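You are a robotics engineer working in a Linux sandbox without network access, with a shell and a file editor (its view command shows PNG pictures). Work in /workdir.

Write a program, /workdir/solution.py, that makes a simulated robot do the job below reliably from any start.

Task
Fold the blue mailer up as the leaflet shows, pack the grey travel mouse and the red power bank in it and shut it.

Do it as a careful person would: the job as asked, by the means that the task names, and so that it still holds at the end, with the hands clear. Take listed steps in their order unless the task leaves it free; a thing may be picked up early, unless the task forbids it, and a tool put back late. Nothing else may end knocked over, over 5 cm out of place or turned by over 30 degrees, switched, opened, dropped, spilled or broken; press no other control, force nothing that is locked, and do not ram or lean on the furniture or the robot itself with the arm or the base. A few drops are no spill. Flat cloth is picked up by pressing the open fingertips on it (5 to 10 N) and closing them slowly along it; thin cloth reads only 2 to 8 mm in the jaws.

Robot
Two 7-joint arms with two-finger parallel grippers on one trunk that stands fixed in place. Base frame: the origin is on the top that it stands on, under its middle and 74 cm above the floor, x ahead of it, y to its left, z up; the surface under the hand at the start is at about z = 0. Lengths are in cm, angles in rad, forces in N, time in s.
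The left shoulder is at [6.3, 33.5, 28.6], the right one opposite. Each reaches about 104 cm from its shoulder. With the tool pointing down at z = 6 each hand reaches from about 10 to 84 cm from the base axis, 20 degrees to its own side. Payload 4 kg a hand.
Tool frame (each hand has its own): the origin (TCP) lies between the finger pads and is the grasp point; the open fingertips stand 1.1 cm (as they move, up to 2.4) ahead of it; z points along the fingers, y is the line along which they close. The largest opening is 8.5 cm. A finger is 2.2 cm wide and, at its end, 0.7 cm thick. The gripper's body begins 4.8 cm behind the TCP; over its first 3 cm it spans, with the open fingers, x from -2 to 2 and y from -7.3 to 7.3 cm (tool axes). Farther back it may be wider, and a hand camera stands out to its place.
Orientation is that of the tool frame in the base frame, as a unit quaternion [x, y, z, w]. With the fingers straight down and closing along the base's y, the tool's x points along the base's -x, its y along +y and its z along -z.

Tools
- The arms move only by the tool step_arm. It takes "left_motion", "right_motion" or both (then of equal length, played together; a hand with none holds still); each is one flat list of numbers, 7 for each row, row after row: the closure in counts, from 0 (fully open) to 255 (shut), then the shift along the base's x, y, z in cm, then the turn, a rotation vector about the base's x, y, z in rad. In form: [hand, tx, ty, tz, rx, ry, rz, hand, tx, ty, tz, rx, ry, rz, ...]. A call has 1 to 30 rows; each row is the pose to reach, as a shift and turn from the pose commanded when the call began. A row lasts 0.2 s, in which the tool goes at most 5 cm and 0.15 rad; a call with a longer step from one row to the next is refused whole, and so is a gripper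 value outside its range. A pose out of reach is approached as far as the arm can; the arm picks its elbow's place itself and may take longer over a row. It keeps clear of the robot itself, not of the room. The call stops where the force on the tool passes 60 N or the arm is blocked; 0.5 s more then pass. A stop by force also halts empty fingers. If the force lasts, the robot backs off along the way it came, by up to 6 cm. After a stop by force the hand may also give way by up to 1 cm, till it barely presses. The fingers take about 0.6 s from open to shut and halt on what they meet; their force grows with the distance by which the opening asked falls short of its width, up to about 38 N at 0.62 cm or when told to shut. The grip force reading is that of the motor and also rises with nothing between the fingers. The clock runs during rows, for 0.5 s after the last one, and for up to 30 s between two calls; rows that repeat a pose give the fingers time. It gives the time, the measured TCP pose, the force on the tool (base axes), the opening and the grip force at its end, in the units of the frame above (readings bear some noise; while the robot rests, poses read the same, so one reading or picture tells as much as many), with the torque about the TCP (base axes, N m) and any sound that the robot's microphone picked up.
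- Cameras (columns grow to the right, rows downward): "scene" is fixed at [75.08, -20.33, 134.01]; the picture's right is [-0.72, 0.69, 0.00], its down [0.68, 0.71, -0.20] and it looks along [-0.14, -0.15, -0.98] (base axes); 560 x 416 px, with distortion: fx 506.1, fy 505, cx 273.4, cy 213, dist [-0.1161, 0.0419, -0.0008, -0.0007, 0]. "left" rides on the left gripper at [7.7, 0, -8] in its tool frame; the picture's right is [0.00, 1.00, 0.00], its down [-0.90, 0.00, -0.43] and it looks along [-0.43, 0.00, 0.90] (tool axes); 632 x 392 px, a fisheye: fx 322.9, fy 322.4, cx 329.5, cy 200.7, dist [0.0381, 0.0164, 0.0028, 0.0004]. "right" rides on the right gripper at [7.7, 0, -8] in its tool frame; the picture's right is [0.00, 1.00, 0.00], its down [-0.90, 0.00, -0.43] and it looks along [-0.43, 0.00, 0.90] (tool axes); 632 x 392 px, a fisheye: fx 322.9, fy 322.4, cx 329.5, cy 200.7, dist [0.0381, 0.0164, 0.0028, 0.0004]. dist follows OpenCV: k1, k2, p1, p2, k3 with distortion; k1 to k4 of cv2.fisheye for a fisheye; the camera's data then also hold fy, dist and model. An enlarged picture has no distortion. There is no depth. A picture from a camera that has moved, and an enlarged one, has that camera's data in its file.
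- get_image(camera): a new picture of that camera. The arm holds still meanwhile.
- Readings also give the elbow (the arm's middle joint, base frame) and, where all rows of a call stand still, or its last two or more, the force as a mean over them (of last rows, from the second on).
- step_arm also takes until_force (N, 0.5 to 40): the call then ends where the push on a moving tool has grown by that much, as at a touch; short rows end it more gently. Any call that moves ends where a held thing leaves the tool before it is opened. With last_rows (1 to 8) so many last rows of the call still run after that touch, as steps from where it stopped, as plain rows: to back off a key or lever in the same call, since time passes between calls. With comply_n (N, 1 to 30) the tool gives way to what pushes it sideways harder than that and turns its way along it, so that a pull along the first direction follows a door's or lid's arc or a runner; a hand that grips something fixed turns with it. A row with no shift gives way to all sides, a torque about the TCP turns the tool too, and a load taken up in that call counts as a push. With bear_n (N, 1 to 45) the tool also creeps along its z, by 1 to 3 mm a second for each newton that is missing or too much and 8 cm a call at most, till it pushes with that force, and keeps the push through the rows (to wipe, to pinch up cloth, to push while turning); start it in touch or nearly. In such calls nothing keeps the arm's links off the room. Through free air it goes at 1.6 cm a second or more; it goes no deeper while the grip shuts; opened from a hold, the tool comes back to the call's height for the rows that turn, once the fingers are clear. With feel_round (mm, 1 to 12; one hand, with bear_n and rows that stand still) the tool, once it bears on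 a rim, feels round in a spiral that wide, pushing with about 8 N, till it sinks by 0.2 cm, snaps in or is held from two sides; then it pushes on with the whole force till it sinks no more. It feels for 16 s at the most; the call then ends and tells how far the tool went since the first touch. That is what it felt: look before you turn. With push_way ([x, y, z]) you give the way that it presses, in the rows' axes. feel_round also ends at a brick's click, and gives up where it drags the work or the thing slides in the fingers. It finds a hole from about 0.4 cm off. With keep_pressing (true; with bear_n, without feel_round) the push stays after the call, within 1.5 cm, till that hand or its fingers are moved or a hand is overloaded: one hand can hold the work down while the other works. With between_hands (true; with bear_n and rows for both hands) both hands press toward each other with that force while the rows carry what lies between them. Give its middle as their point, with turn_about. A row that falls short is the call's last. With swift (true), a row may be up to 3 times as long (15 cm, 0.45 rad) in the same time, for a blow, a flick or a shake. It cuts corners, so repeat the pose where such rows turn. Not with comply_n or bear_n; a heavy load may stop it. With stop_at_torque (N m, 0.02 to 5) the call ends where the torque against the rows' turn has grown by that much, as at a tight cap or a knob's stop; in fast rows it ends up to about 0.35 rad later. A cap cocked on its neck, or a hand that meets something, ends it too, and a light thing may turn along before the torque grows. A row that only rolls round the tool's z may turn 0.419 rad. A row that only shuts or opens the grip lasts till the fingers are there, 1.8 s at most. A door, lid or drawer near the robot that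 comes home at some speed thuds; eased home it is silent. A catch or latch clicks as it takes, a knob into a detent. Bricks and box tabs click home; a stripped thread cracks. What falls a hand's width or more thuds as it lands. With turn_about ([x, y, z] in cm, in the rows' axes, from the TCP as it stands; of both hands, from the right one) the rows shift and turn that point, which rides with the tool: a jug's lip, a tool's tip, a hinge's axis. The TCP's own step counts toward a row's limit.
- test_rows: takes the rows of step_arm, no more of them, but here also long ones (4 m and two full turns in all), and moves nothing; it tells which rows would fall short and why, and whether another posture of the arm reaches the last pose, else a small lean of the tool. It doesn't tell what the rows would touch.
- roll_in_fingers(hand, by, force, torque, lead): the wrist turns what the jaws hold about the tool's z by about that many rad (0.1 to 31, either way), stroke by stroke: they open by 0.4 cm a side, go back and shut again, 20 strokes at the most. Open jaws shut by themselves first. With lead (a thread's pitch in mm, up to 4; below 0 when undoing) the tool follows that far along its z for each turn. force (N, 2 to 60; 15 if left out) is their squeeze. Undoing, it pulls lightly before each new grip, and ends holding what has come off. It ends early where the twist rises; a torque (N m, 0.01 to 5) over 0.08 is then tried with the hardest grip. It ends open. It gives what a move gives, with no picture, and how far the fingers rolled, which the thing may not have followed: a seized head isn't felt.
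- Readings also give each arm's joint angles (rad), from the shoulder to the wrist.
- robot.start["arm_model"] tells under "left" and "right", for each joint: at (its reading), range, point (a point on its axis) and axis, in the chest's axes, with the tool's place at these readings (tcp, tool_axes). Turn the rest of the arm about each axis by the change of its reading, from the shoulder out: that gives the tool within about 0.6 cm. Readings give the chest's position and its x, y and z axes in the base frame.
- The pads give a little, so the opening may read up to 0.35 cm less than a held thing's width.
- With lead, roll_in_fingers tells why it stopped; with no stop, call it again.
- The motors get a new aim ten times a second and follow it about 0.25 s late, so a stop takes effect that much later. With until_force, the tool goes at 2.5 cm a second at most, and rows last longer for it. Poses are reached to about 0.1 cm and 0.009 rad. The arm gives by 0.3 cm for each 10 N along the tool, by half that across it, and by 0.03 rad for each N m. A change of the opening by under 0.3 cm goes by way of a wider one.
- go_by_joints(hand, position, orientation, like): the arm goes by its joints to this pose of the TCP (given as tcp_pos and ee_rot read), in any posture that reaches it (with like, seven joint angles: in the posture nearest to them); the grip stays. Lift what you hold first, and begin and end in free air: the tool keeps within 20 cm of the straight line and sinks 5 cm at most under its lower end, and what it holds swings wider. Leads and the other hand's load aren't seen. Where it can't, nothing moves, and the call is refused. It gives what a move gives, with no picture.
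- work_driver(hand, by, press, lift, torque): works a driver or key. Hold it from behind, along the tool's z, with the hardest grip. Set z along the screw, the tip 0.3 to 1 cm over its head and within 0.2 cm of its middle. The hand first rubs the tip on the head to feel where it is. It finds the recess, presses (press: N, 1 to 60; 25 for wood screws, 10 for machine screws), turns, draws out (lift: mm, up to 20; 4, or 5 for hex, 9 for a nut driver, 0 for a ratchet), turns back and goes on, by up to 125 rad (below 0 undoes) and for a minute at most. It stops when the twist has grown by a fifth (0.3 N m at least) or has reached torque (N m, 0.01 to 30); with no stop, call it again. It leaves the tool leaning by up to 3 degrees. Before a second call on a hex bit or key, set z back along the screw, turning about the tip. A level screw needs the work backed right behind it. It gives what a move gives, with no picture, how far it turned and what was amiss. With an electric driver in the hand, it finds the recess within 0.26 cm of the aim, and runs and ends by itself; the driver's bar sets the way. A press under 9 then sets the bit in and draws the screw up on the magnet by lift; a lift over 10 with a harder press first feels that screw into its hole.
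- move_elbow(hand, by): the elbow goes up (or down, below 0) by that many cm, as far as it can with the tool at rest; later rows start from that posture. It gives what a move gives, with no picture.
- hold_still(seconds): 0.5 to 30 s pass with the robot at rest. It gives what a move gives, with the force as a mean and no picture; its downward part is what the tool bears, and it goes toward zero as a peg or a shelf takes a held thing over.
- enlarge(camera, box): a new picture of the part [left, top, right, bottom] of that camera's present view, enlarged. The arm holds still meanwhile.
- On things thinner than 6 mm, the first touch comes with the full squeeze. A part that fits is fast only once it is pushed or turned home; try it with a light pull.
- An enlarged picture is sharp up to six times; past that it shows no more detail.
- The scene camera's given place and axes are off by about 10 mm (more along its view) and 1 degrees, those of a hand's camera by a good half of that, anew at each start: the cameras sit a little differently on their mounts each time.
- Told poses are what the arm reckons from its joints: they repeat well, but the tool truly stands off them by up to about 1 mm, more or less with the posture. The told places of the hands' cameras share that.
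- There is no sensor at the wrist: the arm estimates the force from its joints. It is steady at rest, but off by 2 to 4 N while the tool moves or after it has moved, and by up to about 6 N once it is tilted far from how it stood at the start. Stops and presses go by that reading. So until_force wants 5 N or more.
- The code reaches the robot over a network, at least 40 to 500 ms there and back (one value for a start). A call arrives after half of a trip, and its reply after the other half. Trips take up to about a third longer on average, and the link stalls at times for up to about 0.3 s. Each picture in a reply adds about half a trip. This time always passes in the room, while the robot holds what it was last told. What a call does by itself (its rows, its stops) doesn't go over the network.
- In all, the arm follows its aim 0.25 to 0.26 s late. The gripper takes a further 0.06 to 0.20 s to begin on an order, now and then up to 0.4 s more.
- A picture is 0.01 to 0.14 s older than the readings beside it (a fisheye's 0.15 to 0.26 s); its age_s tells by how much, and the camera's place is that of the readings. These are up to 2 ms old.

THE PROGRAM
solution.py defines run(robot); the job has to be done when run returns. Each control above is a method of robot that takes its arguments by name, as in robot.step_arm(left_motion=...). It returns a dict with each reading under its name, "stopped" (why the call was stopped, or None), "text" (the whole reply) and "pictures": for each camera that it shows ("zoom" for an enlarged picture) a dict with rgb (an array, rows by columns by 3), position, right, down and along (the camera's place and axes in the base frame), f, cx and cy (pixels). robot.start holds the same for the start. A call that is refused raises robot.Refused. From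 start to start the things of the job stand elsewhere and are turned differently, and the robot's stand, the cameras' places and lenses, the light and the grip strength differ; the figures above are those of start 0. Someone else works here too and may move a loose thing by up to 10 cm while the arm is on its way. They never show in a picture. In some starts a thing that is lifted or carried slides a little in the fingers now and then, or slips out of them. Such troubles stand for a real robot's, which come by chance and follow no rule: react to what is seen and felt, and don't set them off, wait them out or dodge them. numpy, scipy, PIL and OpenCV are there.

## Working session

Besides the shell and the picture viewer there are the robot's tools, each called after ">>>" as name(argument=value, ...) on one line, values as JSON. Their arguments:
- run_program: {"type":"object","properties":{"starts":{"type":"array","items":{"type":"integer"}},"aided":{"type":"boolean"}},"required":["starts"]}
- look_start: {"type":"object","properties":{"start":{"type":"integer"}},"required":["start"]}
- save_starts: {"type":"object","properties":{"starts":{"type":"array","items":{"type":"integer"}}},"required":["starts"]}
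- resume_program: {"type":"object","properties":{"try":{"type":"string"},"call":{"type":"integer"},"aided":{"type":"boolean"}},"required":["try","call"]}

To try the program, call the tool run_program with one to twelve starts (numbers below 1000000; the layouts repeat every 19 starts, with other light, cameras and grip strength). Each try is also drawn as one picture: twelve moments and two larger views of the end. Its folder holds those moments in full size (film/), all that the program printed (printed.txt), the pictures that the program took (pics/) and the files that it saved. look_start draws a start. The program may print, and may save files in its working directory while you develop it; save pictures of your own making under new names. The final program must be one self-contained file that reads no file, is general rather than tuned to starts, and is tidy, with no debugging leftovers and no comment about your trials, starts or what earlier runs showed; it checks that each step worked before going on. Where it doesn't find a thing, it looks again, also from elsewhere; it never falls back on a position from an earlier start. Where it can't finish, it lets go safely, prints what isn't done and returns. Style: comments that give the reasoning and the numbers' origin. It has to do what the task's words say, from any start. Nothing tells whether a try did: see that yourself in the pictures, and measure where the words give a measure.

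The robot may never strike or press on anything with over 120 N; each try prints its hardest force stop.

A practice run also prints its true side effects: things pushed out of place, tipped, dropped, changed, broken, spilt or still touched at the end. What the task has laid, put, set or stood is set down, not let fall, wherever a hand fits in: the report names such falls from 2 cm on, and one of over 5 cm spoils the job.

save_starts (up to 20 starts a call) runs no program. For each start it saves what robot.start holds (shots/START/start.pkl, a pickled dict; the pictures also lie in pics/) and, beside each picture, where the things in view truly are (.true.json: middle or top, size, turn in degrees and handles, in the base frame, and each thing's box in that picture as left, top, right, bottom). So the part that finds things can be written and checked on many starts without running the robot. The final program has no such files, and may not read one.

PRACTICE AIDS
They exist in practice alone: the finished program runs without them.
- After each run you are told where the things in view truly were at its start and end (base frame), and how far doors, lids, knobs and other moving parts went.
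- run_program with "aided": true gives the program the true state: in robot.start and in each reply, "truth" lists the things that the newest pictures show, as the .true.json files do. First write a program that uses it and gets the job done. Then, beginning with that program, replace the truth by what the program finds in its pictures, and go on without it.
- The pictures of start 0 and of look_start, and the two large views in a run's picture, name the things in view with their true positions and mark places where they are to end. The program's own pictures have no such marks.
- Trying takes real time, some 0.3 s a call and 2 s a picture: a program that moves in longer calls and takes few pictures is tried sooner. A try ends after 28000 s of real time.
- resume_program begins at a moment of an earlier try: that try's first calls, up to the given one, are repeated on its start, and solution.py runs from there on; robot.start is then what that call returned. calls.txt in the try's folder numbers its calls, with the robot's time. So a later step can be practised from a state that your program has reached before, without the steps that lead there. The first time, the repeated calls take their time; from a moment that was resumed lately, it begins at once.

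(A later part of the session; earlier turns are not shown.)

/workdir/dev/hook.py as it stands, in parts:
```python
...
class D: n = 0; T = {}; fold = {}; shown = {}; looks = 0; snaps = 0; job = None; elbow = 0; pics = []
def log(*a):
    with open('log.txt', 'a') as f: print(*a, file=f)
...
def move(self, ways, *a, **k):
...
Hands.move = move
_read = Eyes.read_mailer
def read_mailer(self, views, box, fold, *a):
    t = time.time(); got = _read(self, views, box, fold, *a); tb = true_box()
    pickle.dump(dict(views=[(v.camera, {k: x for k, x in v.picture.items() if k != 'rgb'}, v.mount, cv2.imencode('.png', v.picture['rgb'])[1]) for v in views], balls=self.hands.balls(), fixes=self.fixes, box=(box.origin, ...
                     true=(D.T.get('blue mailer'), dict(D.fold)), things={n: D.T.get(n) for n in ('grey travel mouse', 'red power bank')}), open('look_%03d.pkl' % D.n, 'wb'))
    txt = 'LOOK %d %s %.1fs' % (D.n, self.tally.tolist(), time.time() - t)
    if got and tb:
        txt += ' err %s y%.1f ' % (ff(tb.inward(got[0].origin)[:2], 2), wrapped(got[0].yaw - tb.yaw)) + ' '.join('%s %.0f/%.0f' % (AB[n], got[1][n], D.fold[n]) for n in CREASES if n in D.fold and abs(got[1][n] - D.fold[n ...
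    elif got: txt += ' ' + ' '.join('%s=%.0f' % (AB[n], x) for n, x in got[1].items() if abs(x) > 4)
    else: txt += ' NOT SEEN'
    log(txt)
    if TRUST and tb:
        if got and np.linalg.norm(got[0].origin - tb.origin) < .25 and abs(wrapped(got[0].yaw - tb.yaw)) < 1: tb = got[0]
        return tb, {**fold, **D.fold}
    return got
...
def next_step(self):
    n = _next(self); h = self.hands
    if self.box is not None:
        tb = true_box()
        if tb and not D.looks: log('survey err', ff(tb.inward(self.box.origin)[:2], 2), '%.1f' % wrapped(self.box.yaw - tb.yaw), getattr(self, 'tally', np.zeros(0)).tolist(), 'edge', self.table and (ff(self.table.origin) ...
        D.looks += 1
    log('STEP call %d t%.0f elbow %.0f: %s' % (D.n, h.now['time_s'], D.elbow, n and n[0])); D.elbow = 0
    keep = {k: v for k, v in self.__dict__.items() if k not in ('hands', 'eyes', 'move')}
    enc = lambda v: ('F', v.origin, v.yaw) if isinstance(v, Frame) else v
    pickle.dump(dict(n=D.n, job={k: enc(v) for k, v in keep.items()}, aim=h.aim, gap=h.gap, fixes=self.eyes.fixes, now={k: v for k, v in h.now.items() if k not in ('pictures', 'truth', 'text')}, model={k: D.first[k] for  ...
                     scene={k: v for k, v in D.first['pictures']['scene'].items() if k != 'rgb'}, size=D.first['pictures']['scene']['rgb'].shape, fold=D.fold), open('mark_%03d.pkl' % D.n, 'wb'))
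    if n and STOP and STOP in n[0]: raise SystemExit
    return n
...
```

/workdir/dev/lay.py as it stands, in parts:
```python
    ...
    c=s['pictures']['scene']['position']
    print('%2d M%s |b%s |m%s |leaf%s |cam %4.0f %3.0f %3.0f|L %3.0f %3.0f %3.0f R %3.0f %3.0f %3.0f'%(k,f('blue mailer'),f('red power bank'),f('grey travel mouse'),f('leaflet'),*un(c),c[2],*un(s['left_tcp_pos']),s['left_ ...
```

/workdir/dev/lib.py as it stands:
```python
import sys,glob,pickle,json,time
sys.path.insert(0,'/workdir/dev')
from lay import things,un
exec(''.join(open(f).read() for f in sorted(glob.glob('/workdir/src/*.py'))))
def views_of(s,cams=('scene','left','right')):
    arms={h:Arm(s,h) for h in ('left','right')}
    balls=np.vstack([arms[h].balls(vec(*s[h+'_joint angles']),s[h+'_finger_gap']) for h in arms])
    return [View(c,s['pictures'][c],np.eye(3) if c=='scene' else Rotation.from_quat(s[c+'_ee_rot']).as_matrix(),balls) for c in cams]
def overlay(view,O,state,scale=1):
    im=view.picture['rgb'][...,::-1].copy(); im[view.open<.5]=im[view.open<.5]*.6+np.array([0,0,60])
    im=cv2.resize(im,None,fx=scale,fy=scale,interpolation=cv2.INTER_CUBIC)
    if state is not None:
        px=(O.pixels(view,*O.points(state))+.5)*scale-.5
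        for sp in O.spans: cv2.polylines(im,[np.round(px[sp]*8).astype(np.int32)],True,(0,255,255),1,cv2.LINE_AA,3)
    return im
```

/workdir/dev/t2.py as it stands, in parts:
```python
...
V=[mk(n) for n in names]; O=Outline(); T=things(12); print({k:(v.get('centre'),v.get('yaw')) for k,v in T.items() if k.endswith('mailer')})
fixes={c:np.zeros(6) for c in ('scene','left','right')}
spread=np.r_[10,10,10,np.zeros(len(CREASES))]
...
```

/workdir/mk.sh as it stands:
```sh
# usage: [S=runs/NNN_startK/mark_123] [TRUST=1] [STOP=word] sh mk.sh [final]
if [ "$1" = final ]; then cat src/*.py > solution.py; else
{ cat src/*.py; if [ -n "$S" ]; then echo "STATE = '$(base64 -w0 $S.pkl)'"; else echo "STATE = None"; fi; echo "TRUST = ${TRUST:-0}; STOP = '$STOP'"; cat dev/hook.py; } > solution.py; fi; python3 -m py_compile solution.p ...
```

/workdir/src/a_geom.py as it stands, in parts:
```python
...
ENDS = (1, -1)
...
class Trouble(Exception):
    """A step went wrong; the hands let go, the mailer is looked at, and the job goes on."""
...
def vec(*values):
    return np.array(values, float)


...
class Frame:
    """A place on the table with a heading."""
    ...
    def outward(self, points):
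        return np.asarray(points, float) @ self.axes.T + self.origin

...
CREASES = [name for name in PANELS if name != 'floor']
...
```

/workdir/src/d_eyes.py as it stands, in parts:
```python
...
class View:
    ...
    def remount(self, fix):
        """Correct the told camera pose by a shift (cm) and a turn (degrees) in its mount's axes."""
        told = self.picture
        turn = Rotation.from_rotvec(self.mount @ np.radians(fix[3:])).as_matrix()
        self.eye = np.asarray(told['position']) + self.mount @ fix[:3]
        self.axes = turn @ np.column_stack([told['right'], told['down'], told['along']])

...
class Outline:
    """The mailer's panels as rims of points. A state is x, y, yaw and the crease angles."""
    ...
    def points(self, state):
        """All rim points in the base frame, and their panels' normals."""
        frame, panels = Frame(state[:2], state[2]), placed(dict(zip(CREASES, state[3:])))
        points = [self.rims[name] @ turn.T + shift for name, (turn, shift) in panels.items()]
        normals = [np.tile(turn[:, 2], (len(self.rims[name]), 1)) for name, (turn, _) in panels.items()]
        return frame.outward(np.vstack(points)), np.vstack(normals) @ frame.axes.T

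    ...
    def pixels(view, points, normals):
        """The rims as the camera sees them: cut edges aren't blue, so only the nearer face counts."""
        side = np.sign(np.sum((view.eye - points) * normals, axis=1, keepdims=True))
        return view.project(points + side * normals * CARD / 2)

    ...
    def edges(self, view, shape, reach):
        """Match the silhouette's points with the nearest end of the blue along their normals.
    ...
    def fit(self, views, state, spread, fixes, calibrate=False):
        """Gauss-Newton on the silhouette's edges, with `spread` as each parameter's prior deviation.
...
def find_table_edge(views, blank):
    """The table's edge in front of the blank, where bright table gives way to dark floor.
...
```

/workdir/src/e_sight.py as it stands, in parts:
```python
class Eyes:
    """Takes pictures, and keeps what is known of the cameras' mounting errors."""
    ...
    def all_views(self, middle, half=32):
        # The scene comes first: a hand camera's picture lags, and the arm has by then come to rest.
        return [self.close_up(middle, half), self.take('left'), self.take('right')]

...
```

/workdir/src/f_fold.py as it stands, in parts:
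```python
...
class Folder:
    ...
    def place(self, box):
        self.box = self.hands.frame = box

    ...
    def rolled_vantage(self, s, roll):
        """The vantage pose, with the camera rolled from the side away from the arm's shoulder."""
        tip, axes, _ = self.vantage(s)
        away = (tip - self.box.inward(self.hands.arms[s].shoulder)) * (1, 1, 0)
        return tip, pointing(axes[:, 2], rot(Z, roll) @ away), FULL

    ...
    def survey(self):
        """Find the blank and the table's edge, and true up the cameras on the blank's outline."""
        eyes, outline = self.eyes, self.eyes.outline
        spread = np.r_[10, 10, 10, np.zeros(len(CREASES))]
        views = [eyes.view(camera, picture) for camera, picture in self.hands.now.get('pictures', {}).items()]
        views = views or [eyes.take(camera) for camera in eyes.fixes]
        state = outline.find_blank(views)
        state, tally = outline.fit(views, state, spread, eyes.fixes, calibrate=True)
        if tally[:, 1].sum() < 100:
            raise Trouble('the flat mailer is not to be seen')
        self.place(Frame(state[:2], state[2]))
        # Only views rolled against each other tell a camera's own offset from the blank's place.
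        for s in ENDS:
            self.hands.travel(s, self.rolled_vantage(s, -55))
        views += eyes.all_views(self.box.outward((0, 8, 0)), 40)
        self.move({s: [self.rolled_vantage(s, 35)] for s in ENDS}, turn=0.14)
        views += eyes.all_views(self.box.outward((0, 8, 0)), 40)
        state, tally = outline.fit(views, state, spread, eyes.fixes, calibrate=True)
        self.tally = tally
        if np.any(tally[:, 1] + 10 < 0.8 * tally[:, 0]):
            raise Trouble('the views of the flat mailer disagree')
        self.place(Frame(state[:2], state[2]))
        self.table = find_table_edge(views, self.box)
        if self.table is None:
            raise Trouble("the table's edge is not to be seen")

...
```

```bash
cd /workdir/dev; cat > t4.py <<'EOF'
exec(open('t2.py').read().split("fixes={c")[0])
from scipy.optimize import least_squares
T=T['blue mailer']; true=np.r_[T['centre'][:2],T['yaw'],np.zeros(len(CREASES))]
np.set_printoptions(precision=2,suppress=True)
data=[]
for n,v in zip(names,V):
    fixes={v.camera:np.zeros(6)}
    for i in range(2): st,t=O.fit([v],true,np.r_[.001,np.zeros(len(true)-1)],fixes,True)
    f,nor,tar,_=O.edges(v,O.points(true),3); data.append((v,f,nor,tar,v.mount.copy()))
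    print(n,'base shift',v.mount@fixes[v.camera][:3],'base rot',v.mount@fixes[v.camera][3:])
cams=['scene','left','right']
def run(label,shift_base,rot_base,free_box,free_z=False,free_f=False):
    def res(p,per=False):
        st=true.copy(); st[:3]+=p[18:21]*free_box; pts,no=O.points(st); pts=pts+Z*p[21]*free_z; out=[]
        for v,f,nor,tar,M in data:
            c=cams.index(v.camera); q=p[6*c:6*c+6].copy()
            if shift_base: q[:3]=M.T@q[:3]
            if rot_base: q[3:]=M.T@q[3:]
            v.remount(q); px=O.pixels(v,pts[f],no[f]); cc=vec(v.picture['cx'],v.picture['cy'])
            px=cc+(px-cc)*(1+.01*p[22+c]*free_f)
            out.append(np.sum((tar-px)*nor,1))
        return [round(float(np.sqrt(np.mean(o**2))),2) for o in out] if per else np.r_[np.concatenate(out),.3*p]
    r=least_squares(res,np.zeros(25),loss='soft_l1'); print(label,res(r.x,True)); print('   ',r.x[:18].reshape(3,6).tolist() and r.x[:18].reshape(3,6).round(2).tolist(),r.x[18:])
run('tool',0,0,1); run('tool z',0,0,1,1);run('tool z f',0,0,1,1,1); run('base',1,1,1); run('shiftbase',1,0,1); run('rotbase',0,1,1)
EOF
python3 t4.py
```

```text
{'blue mailer': ([55.2, -37.3, 0.2], 103.0)}
000_scene base shift [-0.76 -0.   -1.37] base rot [0.66 0.23 0.17]
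000_left base shift [ 0.92 -1.39 -0.86] base rot [ 0.18 -0.36  0.07]
000_right base shift [-0.79  1.01  1.15] base rot [ 0.36 -0.22 -0.39]
004_zoom base shift [-0.95 -0.08 -1.6 ] base rot [0.65 0.16 0.2 ]
005_left base shift [ 0.55 -0.15 -0.81] base rot [ 0.43 -0.28  0.35]
006_right base shift [-0.85 -0.84  0.98] base rot [-0.03 -0.19 -0.43]
008_zoom base shift [-0.9  -0.06 -1.65] base rot [0.62 0.19 0.18]
009_left base shift [-0.6  -0.36 -0.77] base rot [ 0.35  0.28 -0.17]
010_right base shift [ 0.53 -0.44  1.44] base rot [-0.   -0.45 -0.45]
tool [0.42, 3.12, 1.78, 0.49, 1.39, 0.92, 0.53, 1.18, 0.84]
    [[-1.13, 0.3, -1.83, 0.38, 0.12, 0.12], [-0.57, 0.02, 0.8, 0.45, -0.59, -0.02], [0.66, 0.63, -1.42, -0.36, 0.27, 0.59]] [-0.1  -0.04 -0.12  0.    0.    0.    0.  ]
tool z [0.42, 3.14, 0.93, 0.49, 0.79, 0.69, 0.53, 0.6, 0.63]
    [[-0.98, 0.13, -2.54, 0.37, 0.12, 0.0], [-0.67, -0.13, 1.45, 0.39, -0.59, 0.17], [0.65, 0.83, -0.65, -0.23, 0.22, 0.68]] [ 0.01 -0.17 -0.24 -0.71  0.    0.    0.  ]
tool z f [0.42, 3.09, 0.97, 0.45, 0.79, 0.65, 0.51, 0.61, 0.65]
    [[0.35, 1.29, 1.37, 0.2, 0.3, 0.02], [-0.66, -0.13, 1.38, 0.39, -0.58, 0.18], [0.48, 0.87, -0.3, -0.17, 0.22, 0.69]] [ 0.01 -0.15 -0.24 -0.69  4.39  0.11 -0.89]
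base [0.42, 4.72, 5.03, 0.49, 6.8, 5.73, 0.53, 4.81, 2.22]
    [[-1.88, 1.67, -1.82, 0.38, 0.13, 4.3], [-1.78, -0.76, 0.63, 1.14, -1.81, 2.83], [1.54, -1.35, 1.09, 0.84, -0.22, 4.35]] [0.58 0.19 4.06 0.   0.   0.   0.  ]
shiftbase [0.42, 1.63, 2.18, 0.49, 1.1, 1.39, 0.53, 0.93, 0.88]
    [[-0.75, 0.21, -1.83, 0.37, 0.12, -0.42], [0.41, -0.69, -0.78, 0.24, -1.61, 0.65], [-0.09, 0.18, 1.47, -1.27, 1.08, 0.71]] [ 0.1   0.03 -0.67  0.    0.    0.    0.  ]
rotbase [0.42, 1.62, 0.68, 0.49, 0.85, 0.67, 0.53, 0.78, 0.64]
    [[-1.17, 0.59, -1.83, 0.38, 0.12, 0.56], [-1.08, -0.53, 0.77, -0.27, 0.32, 0.4], [0.77, 0.92, -1.14, 0.45, -0.32, -0.11]] [0.   0.13 0.31 0.   0.   0.   0.  ]
```

```bash
cd /workdir/dev; cat >> t4.py <<'EOF'
import copy
def run2(label,mask,skip=()):
    def res(p,per=False):
        st=true.copy(); st[:3]+=p[18:21]; pts,no=O.points(st); out=[]
        for i,(v,f,nor,tar,M) in enumerate(data):
            c=cams.index(v.camera); q=p[6*c:6*c+6].copy(); k=p[21+4*c:25+4*c]*mask*(c>0)
            v=copy.copy(v); P=v.picture=dict(v.picture); P['cx']+=3*k[0]; P['cy']+=3*k[1]; P['f']*=1+.01*k[2]; P['fy']=P.get('fy',P['f'])*(1+.01*k[2])
            if c: P['dist']=[P['dist'][0]+.01*k[3]]+list(P['dist'][1:])
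            v.remount(q); px=O.pixels(v,pts[f],no[f])
            out.append(np.sum((tar-px)*nor,1)*(per or i not in skip))
        return [round(float(np.sqrt(np.mean(o**2))),2) for o in out] if per else np.r_[np.concatenate(out),.3*p]
    r=least_squares(res,np.zeros(33),loss='soft_l1'); print(label,res(r.x,True)); print('   ',r.x[:18].reshape(3,6).round(2).tolist(),r.x[18:21],r.x[25:])
print(); run2('cxy',vec(1,1,0,0)); run2('all',vec(1,1,1,1)); run2('fk',vec(0,0,1,1)); run2('skip start',vec(0,0,0,0),(1,2))
EOF
sed -i 's/^run(.tool.,0,0,1).*//' t4.py; python3 t4.py | tail -9; cat /workdir/shots/12/pics/000_left.json
```

```text
cxy [0.42, 3.03, 1.74, 0.49, 1.51, 0.91, 0.53, 1.21, 0.85]
    [[-1.16, 0.32, -1.83, 0.38, 0.12, 0.18], [-0.64, 0.19, 0.74, -0.22, -0.87, -0.36], [0.7, 0.69, -1.39, -0.52, 0.43, 0.45]] [-0.11 -0.03 -0.06] [ 1.84  0.71  0.   -0.    0.5  -0.41  0.    0.  ]
all [0.42, 2.96, 1.6, 0.49, 1.13, 0.66, 0.53, 1.19, 0.75]
    [[-1.08, 0.26, -1.83, 0.37, 0.12, 0.07], [-0.96, 0.05, 2.05, -1.31, -0.53, -0.7], [-0.07, 0.83, 0.19, -0.49, 0.86, 0.5]] [-0.07 -0.06 -0.18] [ 3.68 -0.57 -3.23  0.7   0.73 -0.91 -4.22  1.05]
fk [0.42, 3.09, 1.71, 0.49, 1.14, 0.68, 0.53, 1.09, 0.77]
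    [[-1.08, 0.26, -1.83, 0.37, 0.12, 0.06], [-0.95, -0.14, 1.78, 0.29, -0.68, -0.09], [-0.19, 0.7, 0.13, -0.29, 0.53, 0.63]] [-0.07 -0.05 -0.19] [ 0.    0.   -2.64  0.83 -0.    0.   -4.32  1.19]
skip start [0.42, 3.68, 2.98, 0.49, 1.18, 0.8, 0.53, 0.79, 0.79]
    [[-1.19, 0.41, -1.83, 0.38, 0.12, 0.31], [-0.54, -0.22, 0.93, 0.15, -0.79, -0.37], [0.72, 0.84, -1.19, 0.11, 0.11, 0.52]] [-0.1   0.03  0.06] [0. 0. 0. 0. 0. 0. 0. 0.]
{"position": [46.63, -2.24, 40.77], "right": [-0.0004, 1.0, 0.0001], "down": [0.9029, 0.0004, 0.4299], "along": [0.4299, 0.0003, -0.903], "f": 322.9, "cx": 329.5, "cy": 200.7, "fy": 322.4, "dist": [0.0381, 0.0164, 0.0028, 0.0004], "model": "fisheye", "age_s": 0.203}
```

```bash
cd /workdir; python3 - <<'EOF'
import re
p='src/f_fold.py'; s=open(p).read()
s=s.replace("""        views += eyes.all_views(self.box.outward((0, 8, 0)), 40)
        self.move({s: [self.rolled_vantage(s, 35)] for s in ENDS}, turn=0.14)
        views += eyes.all_views(self.box.outward((0, 8, 0)), 40)
        state, tally = outline.fit(views, state, spread, eyes.fixes, calibrate=True)
        self.tally = tally
        if np.any(tally[:, 1] + 10 < 0.8 * tally[:, 0]):
            raise Trouble('the views of the flat mailer disagree')
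        self.place(Frame(state[:2], state[2]))
        self.table = find_table_edge(views, self.box)
""","""        near = eyes.all_views(self.box.outward((0, 8, 0)), 40)
        self.move({s: [self.rolled_vantage(s, 35)] for s in ENDS}, turn=0.14)
        near += eyes.all_views(self.box.outward((0, 8, 0)), 40)
        state, tally = outline.fit(near, state, spread, eyes.fixes, calibrate=True)
        if np.any(tally[:, 1] + 10 < 0.75 * tally[:, 0]):
            raise Trouble('the views of the flat mailer disagree')
        self.place(Frame(state[:2], state[2]))
        self.table = find_table_edge(near, self.box)
""")
open(p,'w').write(s)
p='src/e_sight.py'; s=open(p).read()
s=s.replace("            self.tally = tally\n",""); open(p,'w').write(s)
p='dev/hook.py'; s=open(p).read()
s=s.replace("_read = Eyes.read_mailer\n","""_fit = Outline.fit
def fit(self, *a, **k):
    r = _fit(self, *a, **k); D.tally = r[1]
    if k.get('calibrate'): log('  calib', r[1].tolist())
    return r
Outline.fit = fit
_read = Eyes.read_mailer
""").replace("self.tally.tolist()","D.tally.tolist()").replace("getattr(self, 'tally', np.zeros(0)).tolist(), ","")
open(p,'w').write(s)
EOF
TRUST=1 sh mk.sh
```

```text
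(no output)
```

>>> run_program(starts=[12], aided=true)

```text
start 12: the program ran to its end; ended at 8249 s after 4649 calls; force stops 1, the hardest at 64 N; side effects: none; picture: runs/055_start12/film.png
truly, at the start (base frame, cm): blue mailer middle [55.2, -37.3, 0.2], turned 103.0 degrees; grey travel mouse middle [64.8, -63.0, 1.1], turned 60.0 degrees; blue mailer inside top [54.8, -37.4, 0.3], turned 103.0 degrees; red power bank middle [30.6, -25.0, 0.9], turned -160.0 degrees; leaflet middle [30.4, -65.5, 13.3], turned 137.0 degrees; blue mailer left back ear middle [49.3, -51.1, 0.2], turned to 0.0 degrees (shut 90.0, open 0.0); blue mailer left lid wing middle [40.2, -52.2, 0.2], turned to 0.0 degrees (shut 90.0, open 0.0); blue mailer left inner wall middle [59.7, -56.7, 0.2], turned to -0.0 degrees (shut 90.0, open 0.0); blue mailer left wall top middle [59.0, -53.4, 0.2], turned to -0.0 degrees (shut 90.0, open 0.0); blue mailer left outer wall middle [58.2, -50.0, 0.2], turned to 0.0 degrees (shut 90.0, open 0.0); blue mailer back wall middle [46.4, -39.4, 0.2], turned to -0.0 degrees (shut 90.0, open 0.0); blue mailer lid middle [37.7, -41.4, 0.2], turned to -0.0 degrees (shut 90.0, open 0.0); blue mailer left front ear middle [66.6, -47.1, 0.2], turned to -0.0 degrees (shut 90.0, open 0.0); blue mailer tuck flap middle [29.4, -43.4, 0.2], turned to -0.0 degrees (shut 90.0, open 0.0); blue mailer right inner wall middle [50.7, -17.9, 0.2], turned to 0.0 degrees (shut 90.0, open 0.0); blue mailer right wall top middle [51.4, -21.3, 0.2], turned to 0.0 degrees (shut 90.0, open 0.0)
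truly, at the end (base frame, cm): blue mailer middle [45.5, -21.6, 0.2], turned 98.0 degrees; grey travel mouse middle [64.9, -63.0, 1.1], turned 60.0 degrees; blue mailer inside top [45.1, -21.6, 0.3], turned 98.0 degrees; blue mailer right inner wall middle [43.0, -3.6, 5.9], turned to -0.1 degrees (shut 90.0, open 0.0); blue mailer left lid wing middle [37.5, -33.8, 11.7], turned to -1.4 degrees (shut 90.0, open 0.0); blue mailer left inner wall middle [47.2, -33.6, 6.5], turned to 65.1 degrees (shut 90.0, open 0.0); blue mailer right lid wing middle [34.5, -12.0, 11.7], turned to -0.0 degrees (shut 90.0, open 0.0); blue mailer left wall top middle [47.5, -36.1, 4.6], turned to 42.5 degrees (shut 90.0, open 0.0); blue mailer right wall top middle [43.4, -6.4, 4.0], turned to -0.2 degrees (shut 90.0, open 0.0); blue mailer right front ear middle [48.4, -11.2, 3.8], turned to 82.3 degrees (shut 90.0, open 0.0); blue mailer left front ear middle [51.2, -30.9, 3.8], turned to 78.5 degrees (shut 90.0, open 0.0); blue mailer right outer wall middle [43.8, -9.3, 2.0], turned to 35.0 degrees (shut 90.0, open 0.0); blue mailer left outer wall middle [47.2, -33.7, 2.2], turned to 40.2 degrees (shut 90.0, open 0.0); blue mailer right back ear middle [39.9, -12.6, 3.8], turned to 86.5 degrees (shut 90.0, open 0.0); blue mailer left back ear middle [42.6, -31.9, 3.8], turned to 81.9 degrees (shut 90.0, open 0.0); blue mailer tuck flap middle [33.4, -23.2, 19.7], turned to -0.0 degrees (shut 90.0, open 0.0)
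truly, parts that move: blue mailer left back ear turns from 90 (shut) to 0 (open) degrees: 0 at the start, -11.2 to 163.4 on the way, 81.9 at the end; blue mailer left lid wing turns from 90 (shut) to 0 (open) degrees: 0 at the start, -3.5 to 0.1 on the way, -1.4 at the end; blue mailer left inner wall turns from 90 (shut) to 0 (open) degrees: -0 at the start, -0 to 114.8 on the way, 65.1 at the end; blue mailer left wall top turns from 90 (shut) to 0 (open) degrees: -0 at the start, -0 to 74.8 on the way, 42.5 at the end; blue mailer left outer wall turns from 90 (shut) to 0 (open) degrees: 0 at the start, 0 to 90.4 on the way, 40.2 at the end; blue mailer back wall turns from 90 (shut) to 0 (open) degrees: -0 at the start, -0.4 to 142.7 on the way, 89.3 at the end; blue mailer lid turns from 90 (shut) to 0 (open) degrees: -0 at the start, -7.6 to 7.9 on the way, -1.2 at the end; blue mailer left front ear turns from 90 (shut) to 0 (open) degrees: -0 at the start, -30.4 to 157.8 on the way, 78.5 at the end
Trouble while rolling the inner wall at the right hand: the inner wall jammed.
Trouble while rolling the inner wall at the right hand: the inner wall jammed.
Trouble while rolling the inner wall at the right hand: stopped in row 10 (right hand): the force on the tool passed its limit at 64 N (the readings are from after the stop).
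Not done: rolling the inner wall at the right hand, and the steps after it.
```

```bash
cd /workdir/runs/055_start12; wc -l log.txt; cat printed.txt; grep -n "^STEP\|^LOOK\|^survey\|calib" log.txt | cut -c1-230 | head -70; awk '{print $4}' calls.txt | sort | uniq -c
```

```text
4622 log.txt
Trouble while rolling the inner wall at the right hand: the inner wall jammed.
Trouble while rolling the inner wall at the right hand: the inner wall jammed.
Trouble while rolling the inner wall at the right hand: stopped in row 10 (right hand): the force on the tool passed its limit at 64 N (the readings are from after the stop).
Not done: rolling the inner wall at the right hand, and the steps after it.
1:STEP call 0 t0 elbow 0: finding the mailer
2:  calib [[218, 218], [173, 170], [159, 157]]
4:  calib [[186, 186], [137, 114], [198, 190], [180, 180], [207, 204], [168, 168]]
5:survey err 0.01,0.14 0.1 edge ('22.5,22.6,0.0', np.float64(135.1)) {'scene': '-1.08,0.00,-1.70,0.59,0.20,0.33', 'left': '-0.70,-0.13,0.87,0.14,-0.62,-0.59', 'right': '0.69,0.80,-1.24,0.02,0.15,0.44'}
6:STEP call 9 t13 elbow -18: sliding the mailer to the table's edge
12:LOOK 18 [[190, 187], [158, 154], [157, 155]] 0.1s err -0.00,0.24 y0.4 
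13:STEP call 18 t32 elbow -16: folding the front wall
26:LOOK 34 [[236, 231], [152, 130], [166, 149]] 0.2s err 0.08,0.19 y-0.6 rfe 0/-12 lfe -0/-12
27:STEP call 34 t62 elbow -13: folding the back wall
38:LOOK 47 [[117, 104], [38, 13], [95, 55]] 0.7s NOT SEEN
46:LOOK 57 [[190, 175], [187, 152], [186, 147]] 0.2s err -0.11,-0.08 y-0.4 bw 68/73 l 5/0
47:STEP call 57 t109 elbow -11: turning the mailer to the arms
54:LOOK 66 [[193, 172], [181, 152], [184, 167]] 0.3s err -0.15,-0.04 y0.2 
55:STEP call 66 t127 elbow -9: folding the ears at the right hand
66:LOOK 79 [[206, 177], [171, 149], [190, 167]] 0.3s err -0.10,-0.02 y-0.4 
67:STEP call 79 t161 elbow -12: folding the ears at the left hand
79:LOOK 93 [[211, 182], [175, 145], [178, 144]] 0.3s err -0.16,0.04 y-0.3 rbe 91/86
80:STEP call 93 t195 elbow -11: raising the outer wall at the left hand
91:LOOK 106 [[202, 187], [169, 150], [184, 138]] 0.3s err -0.19,-0.01 y-0.3 rbe 91/86
92:STEP call 106 t225 elbow -9: raising the outer wall at the right hand
103:LOOK 119 [[205, 184], [175, 159], [173, 126]] 0.5s err -0.27,0.08 y-0.4 rbe 91/86
104:STEP call 119 t252 elbow -17: rolling the inner wall at the right hand
109:LOOK 126 [[147, 133], [28, 18], [166, 137]] 0.5s err -0.30,0.16 y-0.2 bw 88/92 l -1/-8 rfe 66/83 row 13/21 low 36/40
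121:LOOK 140 [[222, 184], [193, 136], [188, 142]] 0.4s err -0.32,0.08 y-0.4 fw 74/91 bw 76/92 l -6/-1 lwt 93/36 liw 45/65
122:STEP call 140 t296 elbow -16: rolling the inner wall at the right hand
127:LOOK 147 [[137, 114], [26, 16], [125, 122]] 0.3s err -0.03,0.11 y-0.4 l -2/-6 rbe 97/87 rfe 94/83
136:LOOK 158 [[194, 175], [178, 133], [164, 126]] 0.7s err -0.36,0.21 y-0.8 fw 73/88 bw 76/88 l -6/-1 rbe 91/86 lwt 64/39 liw 84/65
137:STEP call 158 t329 elbow -15: rolling the inner wall at the right hand
142:LOOK 165 [[137, 112], [27, 17], [148, 145]] 0.3s err -0.01,0.14 y-0.6 l -2/-7 rbe 98/87 rfe 96/83 lbe 82/88
151:LOOK 176 [[200, 178], [181, 124], [165, 118]] 0.4s err -0.42,0.21 y-0.7 fw 73/88 bw 76/88 l -6/-1 lbe 89/82 low 46/42 lwt 81/40 liw 81/65
152:STEP call 176 t362 elbow -13: turning the mailer to the arms
159:LOOK 185 [[223, 196], [184, 137], [159, 123]] 0.3s err -0.20,-0.01 y0.4 rbe 92/86
160:STEP call 185 t378 elbow -3: rolling the inner wall at the right hand
165:LOOK 192 [[141, 123], [27, 17], [133, 128]] 0.5s err -0.18,0.10 y0.5 l -1/-7
4621:LOOK 4649 [[194, 154], [183, 140], [160, 125]] 0.4s err -0.12,0.08 y-0.3 fw 73/89 bw 76/89 l -6/-1 rbe 95/86 low 44/40
4622:STEP call 4649 t8249 elbow -15: rolling the inner wall at the right hand
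     20 enlarge
     40 get_image
      3 go_by_joints
      1 move_elbow
   4585 step_arm
```

```bash
cd /workdir/runs/055_start12; sed -n 160,176p log.txt | cut -c1-250; echo ...; sed -n 4612,4622p log.txt | cut -c1-250; sed -n 193,205p calls.txt; sed -n 1,60p log.txt | cut -c1-200
```

```text
STEP call 185 t378 elbow -3: rolling the inner wall at the right hand
  186 press_ears:7  |L 9.8,-0.0,6.8 F2,0,0 g6.2 s15 r56
  187 press_ears:8 bw=74 fw=78 |L 9.7,-0.1,6.0 F1,0,7 g6.4 s14 r57
  188 press_ears:9 bw=90 l=-6 fw=89 row=28 |L 9.8,-0.1,4.6 F1,0,10 g2.1 s15 r58
  189 press_ears:11  |L 9.7,-0.2,4.4 F0,1,19 g2.1 s15 r58
LOOK 192 [[141, 123], [27, 17], [133, 128]] 0.5s err -0.18,0.10 y0.5 l -1/-7
  193 roll_wall:14  |R -25.1,0.0,5.0 F-5,2,6 g0.0 s13 r9
  194 roll_wall:15 lfe=87 lbe=88 rfe=85 |R -10.8,0.0,8.3 F-6,0,4 g0.0 s8 r21
  195 roll_wall:18 lwt=47 liw=76 |R -9.6,-0.1,7.4 F-6,1,8 g3.2 s8 r27
  196 roll_wall:18 lwt=50 liw=73 |R -8.6,-0.1,5.3 F-8,-1,7 g5.2 s12 r41
  197 roll_wall:18 low=48 lwt=73 liw=45 rbe=88 |R -8.6,-0.2,2.7 F-9,3,22 g4.9 s21 r29
  198 roll_wall:23 low=36 lwt=68 liw=56 |R -10.2,-0.2,2.0 F-10,-1,16 g4.1 s20 r30
    >> stopped in row 5 (right hand): the held thing left the tool; the commanded pose is now the measured one
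    >> stopped in row 8 (right hand): the held thing left the tool; the commanded pose is now the measured one
    >> stopped in row 7 (right hand): the held thing left the tool; the commanded pose is now the measured one
    >> stopped in row 7 (right hand): the held thing left the tool; the commanded pose is now the measured one
    >> stopped in row 7 (right hand): the held thing left the tool; the commanded pose is now the measured one
...
    >> stopped in row 7 (right hand): the held thing left the tool; the commanded pose is now the measured one
    >> stopped in row 7 (right hand): the held thing left the tool; the commanded pose is now the measured one
    >> stopped in row 7 (right hand): the held thing left the tool; the commanded pose is now the measured one
    >> stopped in row 7 (right hand): the held thing left the tool; the commanded pose is now the measured one
    >> stopped in row 10 (right hand): the force on the tool passed its limit at 64 N (the readings are from after the stop); the commanded pose is now the measured one
  4643 roll_wall:25 lwt=55 liw=71 riw=-0 rfe=91 rbe=93 row=35 M0.6,-0.1,0.2 y+3 t0 |R -9.7,0.1,2.3 F-5,2,10 g3.5 s-2 r30
  4644 let_go:9 l=-2 lbe=84 low=33 M0.7,-0.1,0.2 y+3 t0 |L 9.6,-0.2,20.2 F-1,1,0 g4.0 s15 r38
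  4645 let_go:9 lfe=78 low=40 lwt=42 liw=65 rfe=82 rbe=86 M0.7,-0.1,0.2 y+3 t0 |R -9.7,0.2,18.1 F-4,1,1 g5.6 s-2 r41
  4646 settle:2  M0.7,-0.1,0.2 y+3 t0 |L 19.0,-3.0,21.7 F-2,-2,2 g4.0 s7 r45 |R -19.0,-2.9,21.8 F-4,-1,2 g4.0 s-7 r34
LOOK 4649 [[194, 154], [183, 140], [160, 125]] 0.4s err -0.12,0.08 y-0.3 fw 73/89 bw 76/89 l -6/-1 rbe 95/86 low 44/40
STEP call 4649 t8249 elbow -15: rolling the inner wall at the right hand
193 391.6 s step_arm
194 396.0 s step_arm
195 397.5 s step_arm
196 399.8 s step_arm
197 402.9 s step_arm
198 410.0 s step_arm
199 411.5 s step_arm
200 413.5 s step_arm
201 415.3 s step_arm
202 417.1 s step_arm
203 418.9 s step_arm
204 420.6 s step_arm
205 422.3 s step_arm
STEP call 0 t0 elbow 0: finding the mailer
  calib [[218, 218], [173, 170], [159, 157]]
  6 survey:15  M-0.1,0.3,0.2 y-0 t0 |L 20.0,-2.0,21.9 F2,0,3 g8.5 s-11 r65 |R -5.0,14.0,25.0 F-1,-2,-0 g8.5 s-1 r34
  calib [[186, 186], [137, 114], [198, 190], [180, 180], [207, 204], [168, 168]]
survey err 0.01,0.14 0.1 edge ('22.5,22.6,0.0', np.float64(135.1)) {'scene': '-1.08,0.00,-1.70,0.59,0.20,0.33', 'left': '-0.70,-0.13,0.87,0.14,-0.62,-0.59', 'right': '0.69,0.80,-1.24,0.02,0.15,0.44'}
STEP call 9 t13 elbow -18: sliding the mailer to the table's edge
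  10 slide_to_edge:13  |L 17.5,7.1,2.0 F2,0,0 g0.0 s6 r53 |R -16.4,8.0,1.6 F-0,1,1 g0.0 s4 r39
  11 slide_to_edge:14  |L 17.6,7.2,0.5 F-1,1,3 g0.0 s7 r53 |R -16.4,8.0,0.1 F-2,-3,1 g0.0 s5 r39
  12 slide_to_edge:21  M10.0,-8.1,0.2 y+34 t0 |L 20.8,6.7,0.5 F2,1,6 g0.0 s-11 r44 |R -7.0,-11.1,0.1 F-4,-1,-1 g0.0 s-5 r61
  13 slide_to_edge:23  |L 17.5,7.1,10.5 F1,-0,1 g0.0 s-26 r45 |R -16.3,8.0,10.1 F-3,-0,-2 g0.0 s-7 r65
  14 settle:2  |L 20.1,-2.1,22.0 F1,-1,3 g4.0 s-21 r39 |R -5.0,14.0,25.0 F-4,1,-2 g4.0 s-12 r55
LOOK 18 [[190, 187], [158, 154], [157, 155]] 0.1s err -0.00,0.24 y0.4 
STEP call 18 t32 elbow -16: folding the front wall
  19 fold_front:5  |R 3.0,3.5,3.9 F-4,3,2 g8.5 s-25 r29 |L 7.0,-16.9,13.1 F-1,-2,5 g0.0 s41 r64
    >> right hand out of reach, approached as far as the arm can: row 1
  21 fold_front:6  |R 3.0,3.4,0.7 F-2,6,23 g8.6 s-13 r28
  22 fold_front:7  |L 5.0,-15.9,-2.9 F-0,-1,4 g0.0 s58 r39
  24 fold_front:8 fw=135 |L 4.9,-3.4,4.2 F1,-6,5 g0.0 s40 r58
  25 overbend:9 lfe=-8 fw=139 rfe=-8 |L 4.9,-3.1,3.9 F2,-8,10 g0.0 s40 r58
  26 overbend:9 lfe=-17 fw=143 rfe=-17 |L 4.9,-2.9,3.7 F3,-11,12 g0.0 s40 r58
  27 overbend:9 lfe=-25 fw=146 rfe=-25 |L 4.9,-2.7,3.4 F7,-11,15 g0.0 s40 r58
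  28 overbend:9 lfe=-30 rfe=-30 |L 4.9,-2.7,3.3 F6,-11,16 g0.0 s40 r58
  29 fold_front:11 lfe=-12 fw=82 rfe=-12 |L 5.0,-12.9,4.1 F2,-1,3 g0.0 s54 r48
  30 fold_front:13  |R 3.0,3.5,11.9 F-3,2,0 g8.5 s1 r31 |L 7.9,-14.0,14.0 F-0,-2,2 g0.0 s40 r60
  31 settle:2  |L 19.9,-2.0,22.1 F1,-1,5 g4.0 s-1 r41 |R -5.0,14.0,25.0 F-4,1,1 g4.0 s8 r51
LOOK 34 [[236, 231], [152, 130], [166, 149]] 0.2s err 0.08,0.19 y-0.6 rfe 0/-12 lfe -0/-12
STEP call 34 t62 elbow -13: folding the back wall
  35 pinch_front:6  |L 3.4,-6.4,3.5 F1,-1,5 g0.3 s11 r68
  36 carry:2 fw=37 M0.1,-0.1,7.6 y-0 t10 |L 3.5,-9.0,8.0 F-0,-1,4 g0.3 s61 r40
  37 carry:6  M-0.0,-0.1,7.4 y-0 t8 |L 3.5,-9.1,8.1 F-0,-2,2 g0.3 s60 r42
  38 fold_back:12 fw=33 M-0.0,0.1,7.2 y-0 t6 |R -12.0,25.5,9.9 F-2,1,3 g0.0 s15 r12
  39 fold_back:13  M-0.0,0.1,7.1 y-0 t5 |R -4.9,25.5,5.6 F-2,0,4 g0.0 s13 r11
  40 fold_back:14 bw=4 l=3 fw=105 M-0.0,0.1,1.3 y-0 t11 |L 3.4,-5.5,3.7 F1,-1,7 g0.3 s7 r39
  41 release_front:1 fw=74 M0.5,1.3,1.5 y+1 t12 |L 10.4,-4.8,13.3 F1,1,4 g4.0 s6 r29
  42 fold_back:19  M0.5,1.3,1.4 y+1 t12 |L 14.7,0.0,5.1 F2,-2,6 g8.5 s18 r7
  43 fold_back:20 bw=10 l=7 rwt=4 row=4 M0.5,0.9,1.8 y+2 t7 |L 14.6,0.0,1.1 F5,-2,26 g8.6 s19 r8
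  44 fold_back:21 bw=101 rfe=-10 row=-0 M0.3,0.8,0.2 y+2 t0 |R -4.5,2.2,19.4 F-3,4,3 g0.0 s-1 r8
LOOK 47 [[117, 104], [38, 13], [95, 55]] 0.7s NOT SEEN
  48 fold_back:27 bw=120 l=1 |R -4.0,4.2,5.0 F-4,3,6 g0.0 s4 r42
  49 fold_back:28 bw=136 rbe=-7 |R -4.0,2.8,4.3 F-3,7,5 g0.0 s4 r43
  50 overbend:9 bw=140 lbe=-5 |R -4.0,2.3,4.0 F-4,10,9 g0.0 s4 r44
  51 overbend:9 bw=143 lbe=-11 rbe=-12 M-0.0,-0.4,0.2 y+1 t0 |R -4.0,1.9,3.8 F-1,9,14 g0.0 s3 r45
  52 fold_back:30 bw=73 lbe=-1 rbe=-1 M-0.0,-0.4,0.2 y+1 t0 |R -22.0,9.0,13.9 F-2,2,1 g0.0 s8 r18
  53 fold_back:33 rwt=1 M0.0,-0.3,0.2 y+2 t0 |L 17.0,-1.0,14.1 F1,-2,5 g8.5 s11 r12
  54 settle:2  M0.0,-0.3,0.2 y+2 t0 |L 19.0,-3.0,22.1 F1,0,3 g4.0 s-3 r23 |R -19.0,-3.0,22.0 F-2,2,2 g4.0 s8 r7
LOOK 57 [[190, 175], [187, 152], [186, 147]] 0.2s err -0.11,-0.08 y-0.4 bw 68/73 l 5/0
STEP call 57 t109 elbow -11: turning the mailer to the arms
  58 pinch_front:6  |L 3.4,-6.9,3.4 F3,0,3 g0.3 s13 r54
  59 carry:2 bw=69 fw=60 M0.1,-0.1,1.4 y+0 t12 |L 3.5,-6.9,5.8 F-1,0,1 g0.3 s12 r55
  60 carry:6  M0.1,-0.2,1.5 y-0 t13 |L 3.5,-7.0,5.9 F0,2,-1 g0.3 s15 r53
  61 turn_to_arms:3 fw=72 |L 3.5,-7.0,3.4 F1,-1,1 g0.3 s16 r53
  62 release_front:1  |L 8.6,-10.3,13.7 F0,1,-0 g4.0 s15 r46
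  63 settle:2  |L 19.0,-3.0,22.0 F2,0,3 g4.0 s2 r46 |R -19.0,-3.0,22.0 F-2,-0,1 g4.0 s11 r28
LOOK 66 [[193, 172], [181, 152], [184, 167]] 0.3s err -0.15,-0.04 y0.2 
STEP call 66 t127 elbow -9: folding the ears at the right hand
  67 fold_ears:5  |L 4.0,-0.6,3.9 F2,-0,1 g4.0 s15 r56 |R -22.0,-0.0,13.0 F-4,-0,4 g0.0 s10 r22
  68 fold_ears:6  |L 3.8,-0.6,0.7 F4,3,16 g4.0 s16 r55
  69 fold_ears:13  |R -13.5,10.0,2.0 F-3,1,3 g0.0 s10 r37
  70 fold_ears:14 bw=61 lbe=163 |R -6.2,4.7,2.8 F-4,-2,3 g0.0 s6 r36
  71 fold_ears:15 lbe=83 |R -22.0,0.0,9.0 F-2,-0,2 g0.0 s10 r26
```

```bash
cd /workdir/runs/055_start12; ls -l --time-style=full-iso solution.py mark_*.pkl snap_4643.png log.txt calls.txt | awk '{print $7,$9}'; ls -l --time-style=full-iso ../054_start12/calls.txt ../../src/f_fold.py | awk '{print $6,$7,$9}'; nproc; sed -n 92,159p log.txt | cut -c1-190
```

```text
00:00:00.000000000 calls.txt
22:13:40.865641821 log.txt
15:18:29.719826180 mark_000.pkl
15:18:57.971808691 mark_009.pkl
15:19:42.090212015 mark_018.pkl
15:20:46.206768617 mark_034.pkl
15:23:12.741125927 mark_057.pkl
15:23:44.736528822 mark_066.pkl
15:25:00.047043142 mark_079.pkl
15:26:26.219405050 mark_093.pkl
15:27:39.566115432 mark_106.pkl
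15:28:50.086223200 mark_119.pkl
15:30:39.213558745 mark_140.pkl
15:31:59.781066072 mark_158.pkl
15:33:09.864834910 mark_176.pkl
15:33:43.995636614 mark_185.pkl
22:13:40.865844021 mark_4649.pkl
22:13:06.482788451 snap_4643.png
15:18:28.641709056 solution.py
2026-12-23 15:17:57.593801746 ../../src/f_fold.py
1970-01-01 00:00:00.000000000 ../054_start12/calls.txt
2
STEP call 106 t225 elbow -9: raising the outer wall at the right hand
  107 raise_flap:3  |R -26.0,0.0,1.2 F-3,-1,4 g0.0 s11 r26
  108 pinch_front:6  M0.2,0.0,0.2 y+0 t1 |L 3.5,-7.5,3.2 F-1,-1,1 g0.3 s26 r37
  109 raise_flap:5 fw=59 M0.2,0.0,1.5 y+0 t7 |L 3.9,-7.5,4.5 F1,-1,0 g0.3 s29 r45
  110 raise_flap:6  M0.2,0.0,1.6 y+0 t7 |R -20.7,0.1,1.1 F-4,-1,3 g0.0 s10 r33
  111 raise_flap:7 low=12 lwt=6 liw=6 fw=62 |L 3.5,-7.5,3.1 F3,-1,4 g0.3 s26 r36
  112 raise_flap:8 lfe=89 lbe=89 low=89 lwt=4 liw=2 |R -10.0,0.0,7.3 F-4,1,5 g0.0 s4 r25
  113 raise_flap:9 lfe=81 lbe=83 low=41 |R -25.0,0.0,5.0 F-3,1,2 g0.0 s7 r11
  114 raise_flap:10  |R -25.9,0.0,17.0 F-4,-0,3 g0.0 s10 r14 |L 3.5,-7.5,3.2 F0,1,2 g0.3 s26 r36
  115 release_front:1  |L 8.6,-12.5,12.8 F-2,0,0 g4.0 s27 r25
  116 settle:2  |L 19.1,-3.0,22.1 F1,-1,2 g4.0 s7 r46 |R -18.9,-2.9,22.0 F-3,1,0 g4.0 s10 r27
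LOOK 119 [[205, 184], [175, 159], [173, 126]] 0.5s err -0.27,0.08 y-0.4 rbe 91/86
STEP call 119 t252 elbow -17: rolling the inner wall at the right hand
  120 press_ears:7  |L 9.8,0.0,7.3 F-0,2,0 g8.2 s14 r56
  121 press_ears:8 bw=65 fw=65 |L 9.6,-0.1,6.5 F0,2,7 g8.3 s14 r57
  122 press_ears:9 bw=89 l=-3 rwt=1 fw=89 row=27 |L 9.8,-0.2,4.9 F0,1,14 g2.0 s14 r58
  123 press_ears:11 bw=92 l=-7 row=21 |L 9.7,-0.4,4.6 F1,-1,18 g2.1 s14 r58
LOOK 126 [[147, 133], [28, 18], [166, 137]] 0.5s err -0.30,0.16 y-0.2 bw 88/92 l -1/-8 rfe 66/83 row 13/21 low 36/40
  127 roll_wall:14 low=35 |R -25.0,-0.0,5.1 F-4,1,2 g0.0 s8 r11
  128 roll_wall:15 lfe=89 lbe=89 low=84 |R -10.8,0.0,8.3 F-7,0,4 g0.0 s4 r23
  129 roll_wall:18 lwt=22 liw=13 rfe=85 rbe=89 row=27 M0.0,0.0,0.4 y+0 t2 |R -9.7,-0.1,7.4 F-12,1,6 g3.2 s4 r28
  130 roll_wall:18 low=90 lwt=67 liw=16 row=31 |R -8.2,-0.1,5.5 F-8,1,10 g5.1 s8 r42
  131 roll_wall:18 liw=89 |R -8.0,-0.1,2.0 F-4,-2,5 g4.2 s17 r31
  132 roll_wall:23 liw=115 |R -9.5,0.0,1.3 F-2,-0,1 g0.9 s17 r31
  133 roll_wall:25  |R -9.5,-0.0,1.0 F-1,11,47 g0.9 s17 r30
  134 roll_wall:26 low=84 lwt=40 liw=76 M-0.1,0.0,1.1 y+0 t6 |R -8.8,0.0,8.0 F-4,-1,-2 g2.5 s17 r33
  135 roll_wall:31 lwt=36 liw=65 M-0.1,0.0,1.0 y+0 t5 |R -13.0,-3.0,16.1 F-0,-0,-1 g2.5 s17 r48
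  136 roll_wall:32 l=-1 lfe=81 rfe=82 rbe=85 M0.1,0.7,0.2 y-2 t0 |L 10.1,0.5,15.4 F-0,3,0 g1.9 s14 r44
  137 settle:2 lbe=83 low=50 M0.1,0.7,0.2 y-2 t0 |L 19.0,-3.0,22.0 F2,-0,2 g4.1 s7 r46 |R -18.9,-2.9,22.0 F-2,-2,3 g4.0 s17 r24
LOOK 140 [[222, 184], [193, 136], [188, 142]] 0.4s err -0.32,0.08 y-0.4 fw 74/91 bw 76/92 l -6/-1 lwt 93/36 liw 45/65
STEP call 140 t296 elbow -16: rolling the inner wall at the right hand
  141 press_ears:7 bw=73 fw=73 |L 9.8,-0.1,6.0 F0,1,-0 g3.1 s14 r56
  142 press_ears:8 bw=81 fw=80 |L 9.6,-0.1,5.3 F-0,0,6 g3.2 s14 r57
  143 press_ears:9 bw=89 fw=88 |L 9.8,-0.1,4.6 F-1,2,8 g2.0 s15 r58
  144 press_ears:11 bw=92 l=-6 row=27 |L 9.6,-0.3,4.3 F3,2,20 g2.1 s15 r59
LOOK 147 [[137, 114], [26, 16], [125, 122]] 0.3s err -0.03,0.11 y-0.4 l -2/-6 rbe 97/87 rfe 94/83
  148 roll_wall:14  |R -25.0,-0.0,5.0 F-5,3,4 g0.0 s14 r11
  149 roll_wall:15 lfe=86 lbe=88 |R -10.8,0.0,8.3 F-4,-0,6 g0.0 s9 r22
  150 roll_wall:18 low=47 lwt=44 liw=77 |R -9.6,0.0,7.4 F-7,2,8 g3.2 s10 r28
  151 roll_wall:18 lwt=49 liw=72 |R -8.5,-0.0,5.4 F-7,1,5 g5.3 s13 r38
  152 roll_wall:18 low=53 lwt=71 liw=46 row=30 |R -8.6,-0.1,2.8 F-11,4,27 g5.0 s22 r28
  153 let_go:9 bw=88 l=-2 lbe=85 lwt=56 liw=63 M1.6,-0.0,1.7 y+1 t9 |L 10.1,0.1,18.9 F0,-0,-2 g4.2 s15 r39
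  154 let_go:9 lfe=80 low=44 lwt=39 M2.0,0.1,0.2 y+1 t0 |R -7.9,0.1,17.8 F-2,-1,0 g6.8 s19 r38
  155 settle:2  M2.0,0.1,0.2 y+1 t0 |L 19.0,-3.1,22.0 F-0,-1,2 g4.0 s8 r47 |R -19.0,-3.0,22.0 F-4,1,1 g4.0 s23 r23
LOOK 158 [[194, 175], [178, 133], [164, 126]] 0.7s err -0.36,0.21 y-0.8 fw 73/88 bw 76/88 l -6/-1 rbe 91/86 lwt 64/39 liw 84/65
STEP call 158 t329 elbow -15: rolling the inner wall at the right hand
  159 press_ears:7 bw=73 fw=73 |L 9.8,-0.0,6.1 F2,2,0 g3.1 s14 r58
  160 press_ears:8 bw=80 fw=79 |L 9.6,-0.1,5.4 F1,1,7 g3.2 s14 r59
  161 press_ears:9 bw=89 fw=88 |L 9.8,-0.1,4.6 F-1,0,10 g2.1 s14 r61
  162 press_ears:11 bw=92 l=-7 lbe=88 row=25 |L 9.7,-0.3,4.3 F-2,-1,20 g2.2 s14 r62
LOOK 165 [[137, 112], [27, 17], [148, 145]] 0.3s err -0.01,0.14 y-0.6 l -2/-7 rbe 98/87 rfe 96/83 lbe 82/88
  166 roll_wall:14  |R -25.0,-0.0,5.0 F-3,-1,3 g0.0 s16 r12
  167 roll_wall:15 lfe=86 |R -10.7,0.0,8.2 F-5,2,4 g0.0 s11 r22
  168 roll_wall:18 lwt=46 liw=76 |R -9.6,-0.0,7.4 F-7,1,7 g3.2 s12 r27
  169 roll_wall:18 low=47 lwt=51 liw=70 |R -8.5,-0.1,5.4 F-10,1,7 g5.3 s15 r37
  170 roll_wall:18 low=53 lwt=75 liw=42 |R -8.6,-0.2,2.8 F-11,4,27 g5.0 s23 r28
  171 let_go:9 bw=88 l=-2 lbe=85 low=50 lwt=60 liw=59 M1.6,0.0,1.5 y+2 t8 |L 10.1,0.1,19.1 F-1,1,-2 g4.1 s15 r41
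  172 let_go:9 lfe=80 lbe=82 low=42 lwt=40 liw=65 M1.8,0.0,0.2 y+2 t0 |R -7.9,0.0,17.8 F-4,-1,-0 g6.9 s22 r38
  173 settle:2 row=32 M1.8,0.0,0.2 y+2 t0 |L 19.0,-3.0,21.9 F2,-2,3 g4.1 s7 r44 |R -19.0,-3.0,22.0 F-2,-1,2 g4.1 s25 r23
LOOK 176 [[200, 178], [181, 124], [165, 118]] 0.4s err -0.42,0.21 y-0.7 fw 73/88 bw 76/88 l -6/-1 lbe 89/82 low 46/42 lwt 81/40 liw 81/65
STEP call 176 t362 elbow -13: turning the mailer to the arms
  177 pinch_front:6 bw=69 lfe=83 |L 3.5,-6.1,3.5 F0,0,4 g0.3 s21 r62
  178 carry:2 fw=76 M-0.0,-0.1,1.3 y+0 t12 |L 3.5,-6.0,6.0 F1,0,2 g0.3 s21 r62
  179 carry:6  M0.1,-0.0,1.3 y-0 t11 |L 3.4,-6.0,6.0 F0,1,1 g0.4 s21 r71
  180 turn_to_arms:3 bw=66 fw=87 |L 3.4,-6.1,3.7 F1,1,3 g0.3 s21 r69
  181 release_front:1 fw=73 |L 8.5,-6.5,14.3 F0,0,1 g4.0 s21 r68
  182 settle:2  |L 19.0,-3.0,21.9 F-0,-1,2 g4.0 s8 r47 |R -19.0,-3.0,22.0 F-3,1,1 g4.1 s26 r20
LOOK 185 [[223, 196], [184, 137], [159, 123]] 0.3s err -0.20,-0.01 y0.4 rbe 92/86
```

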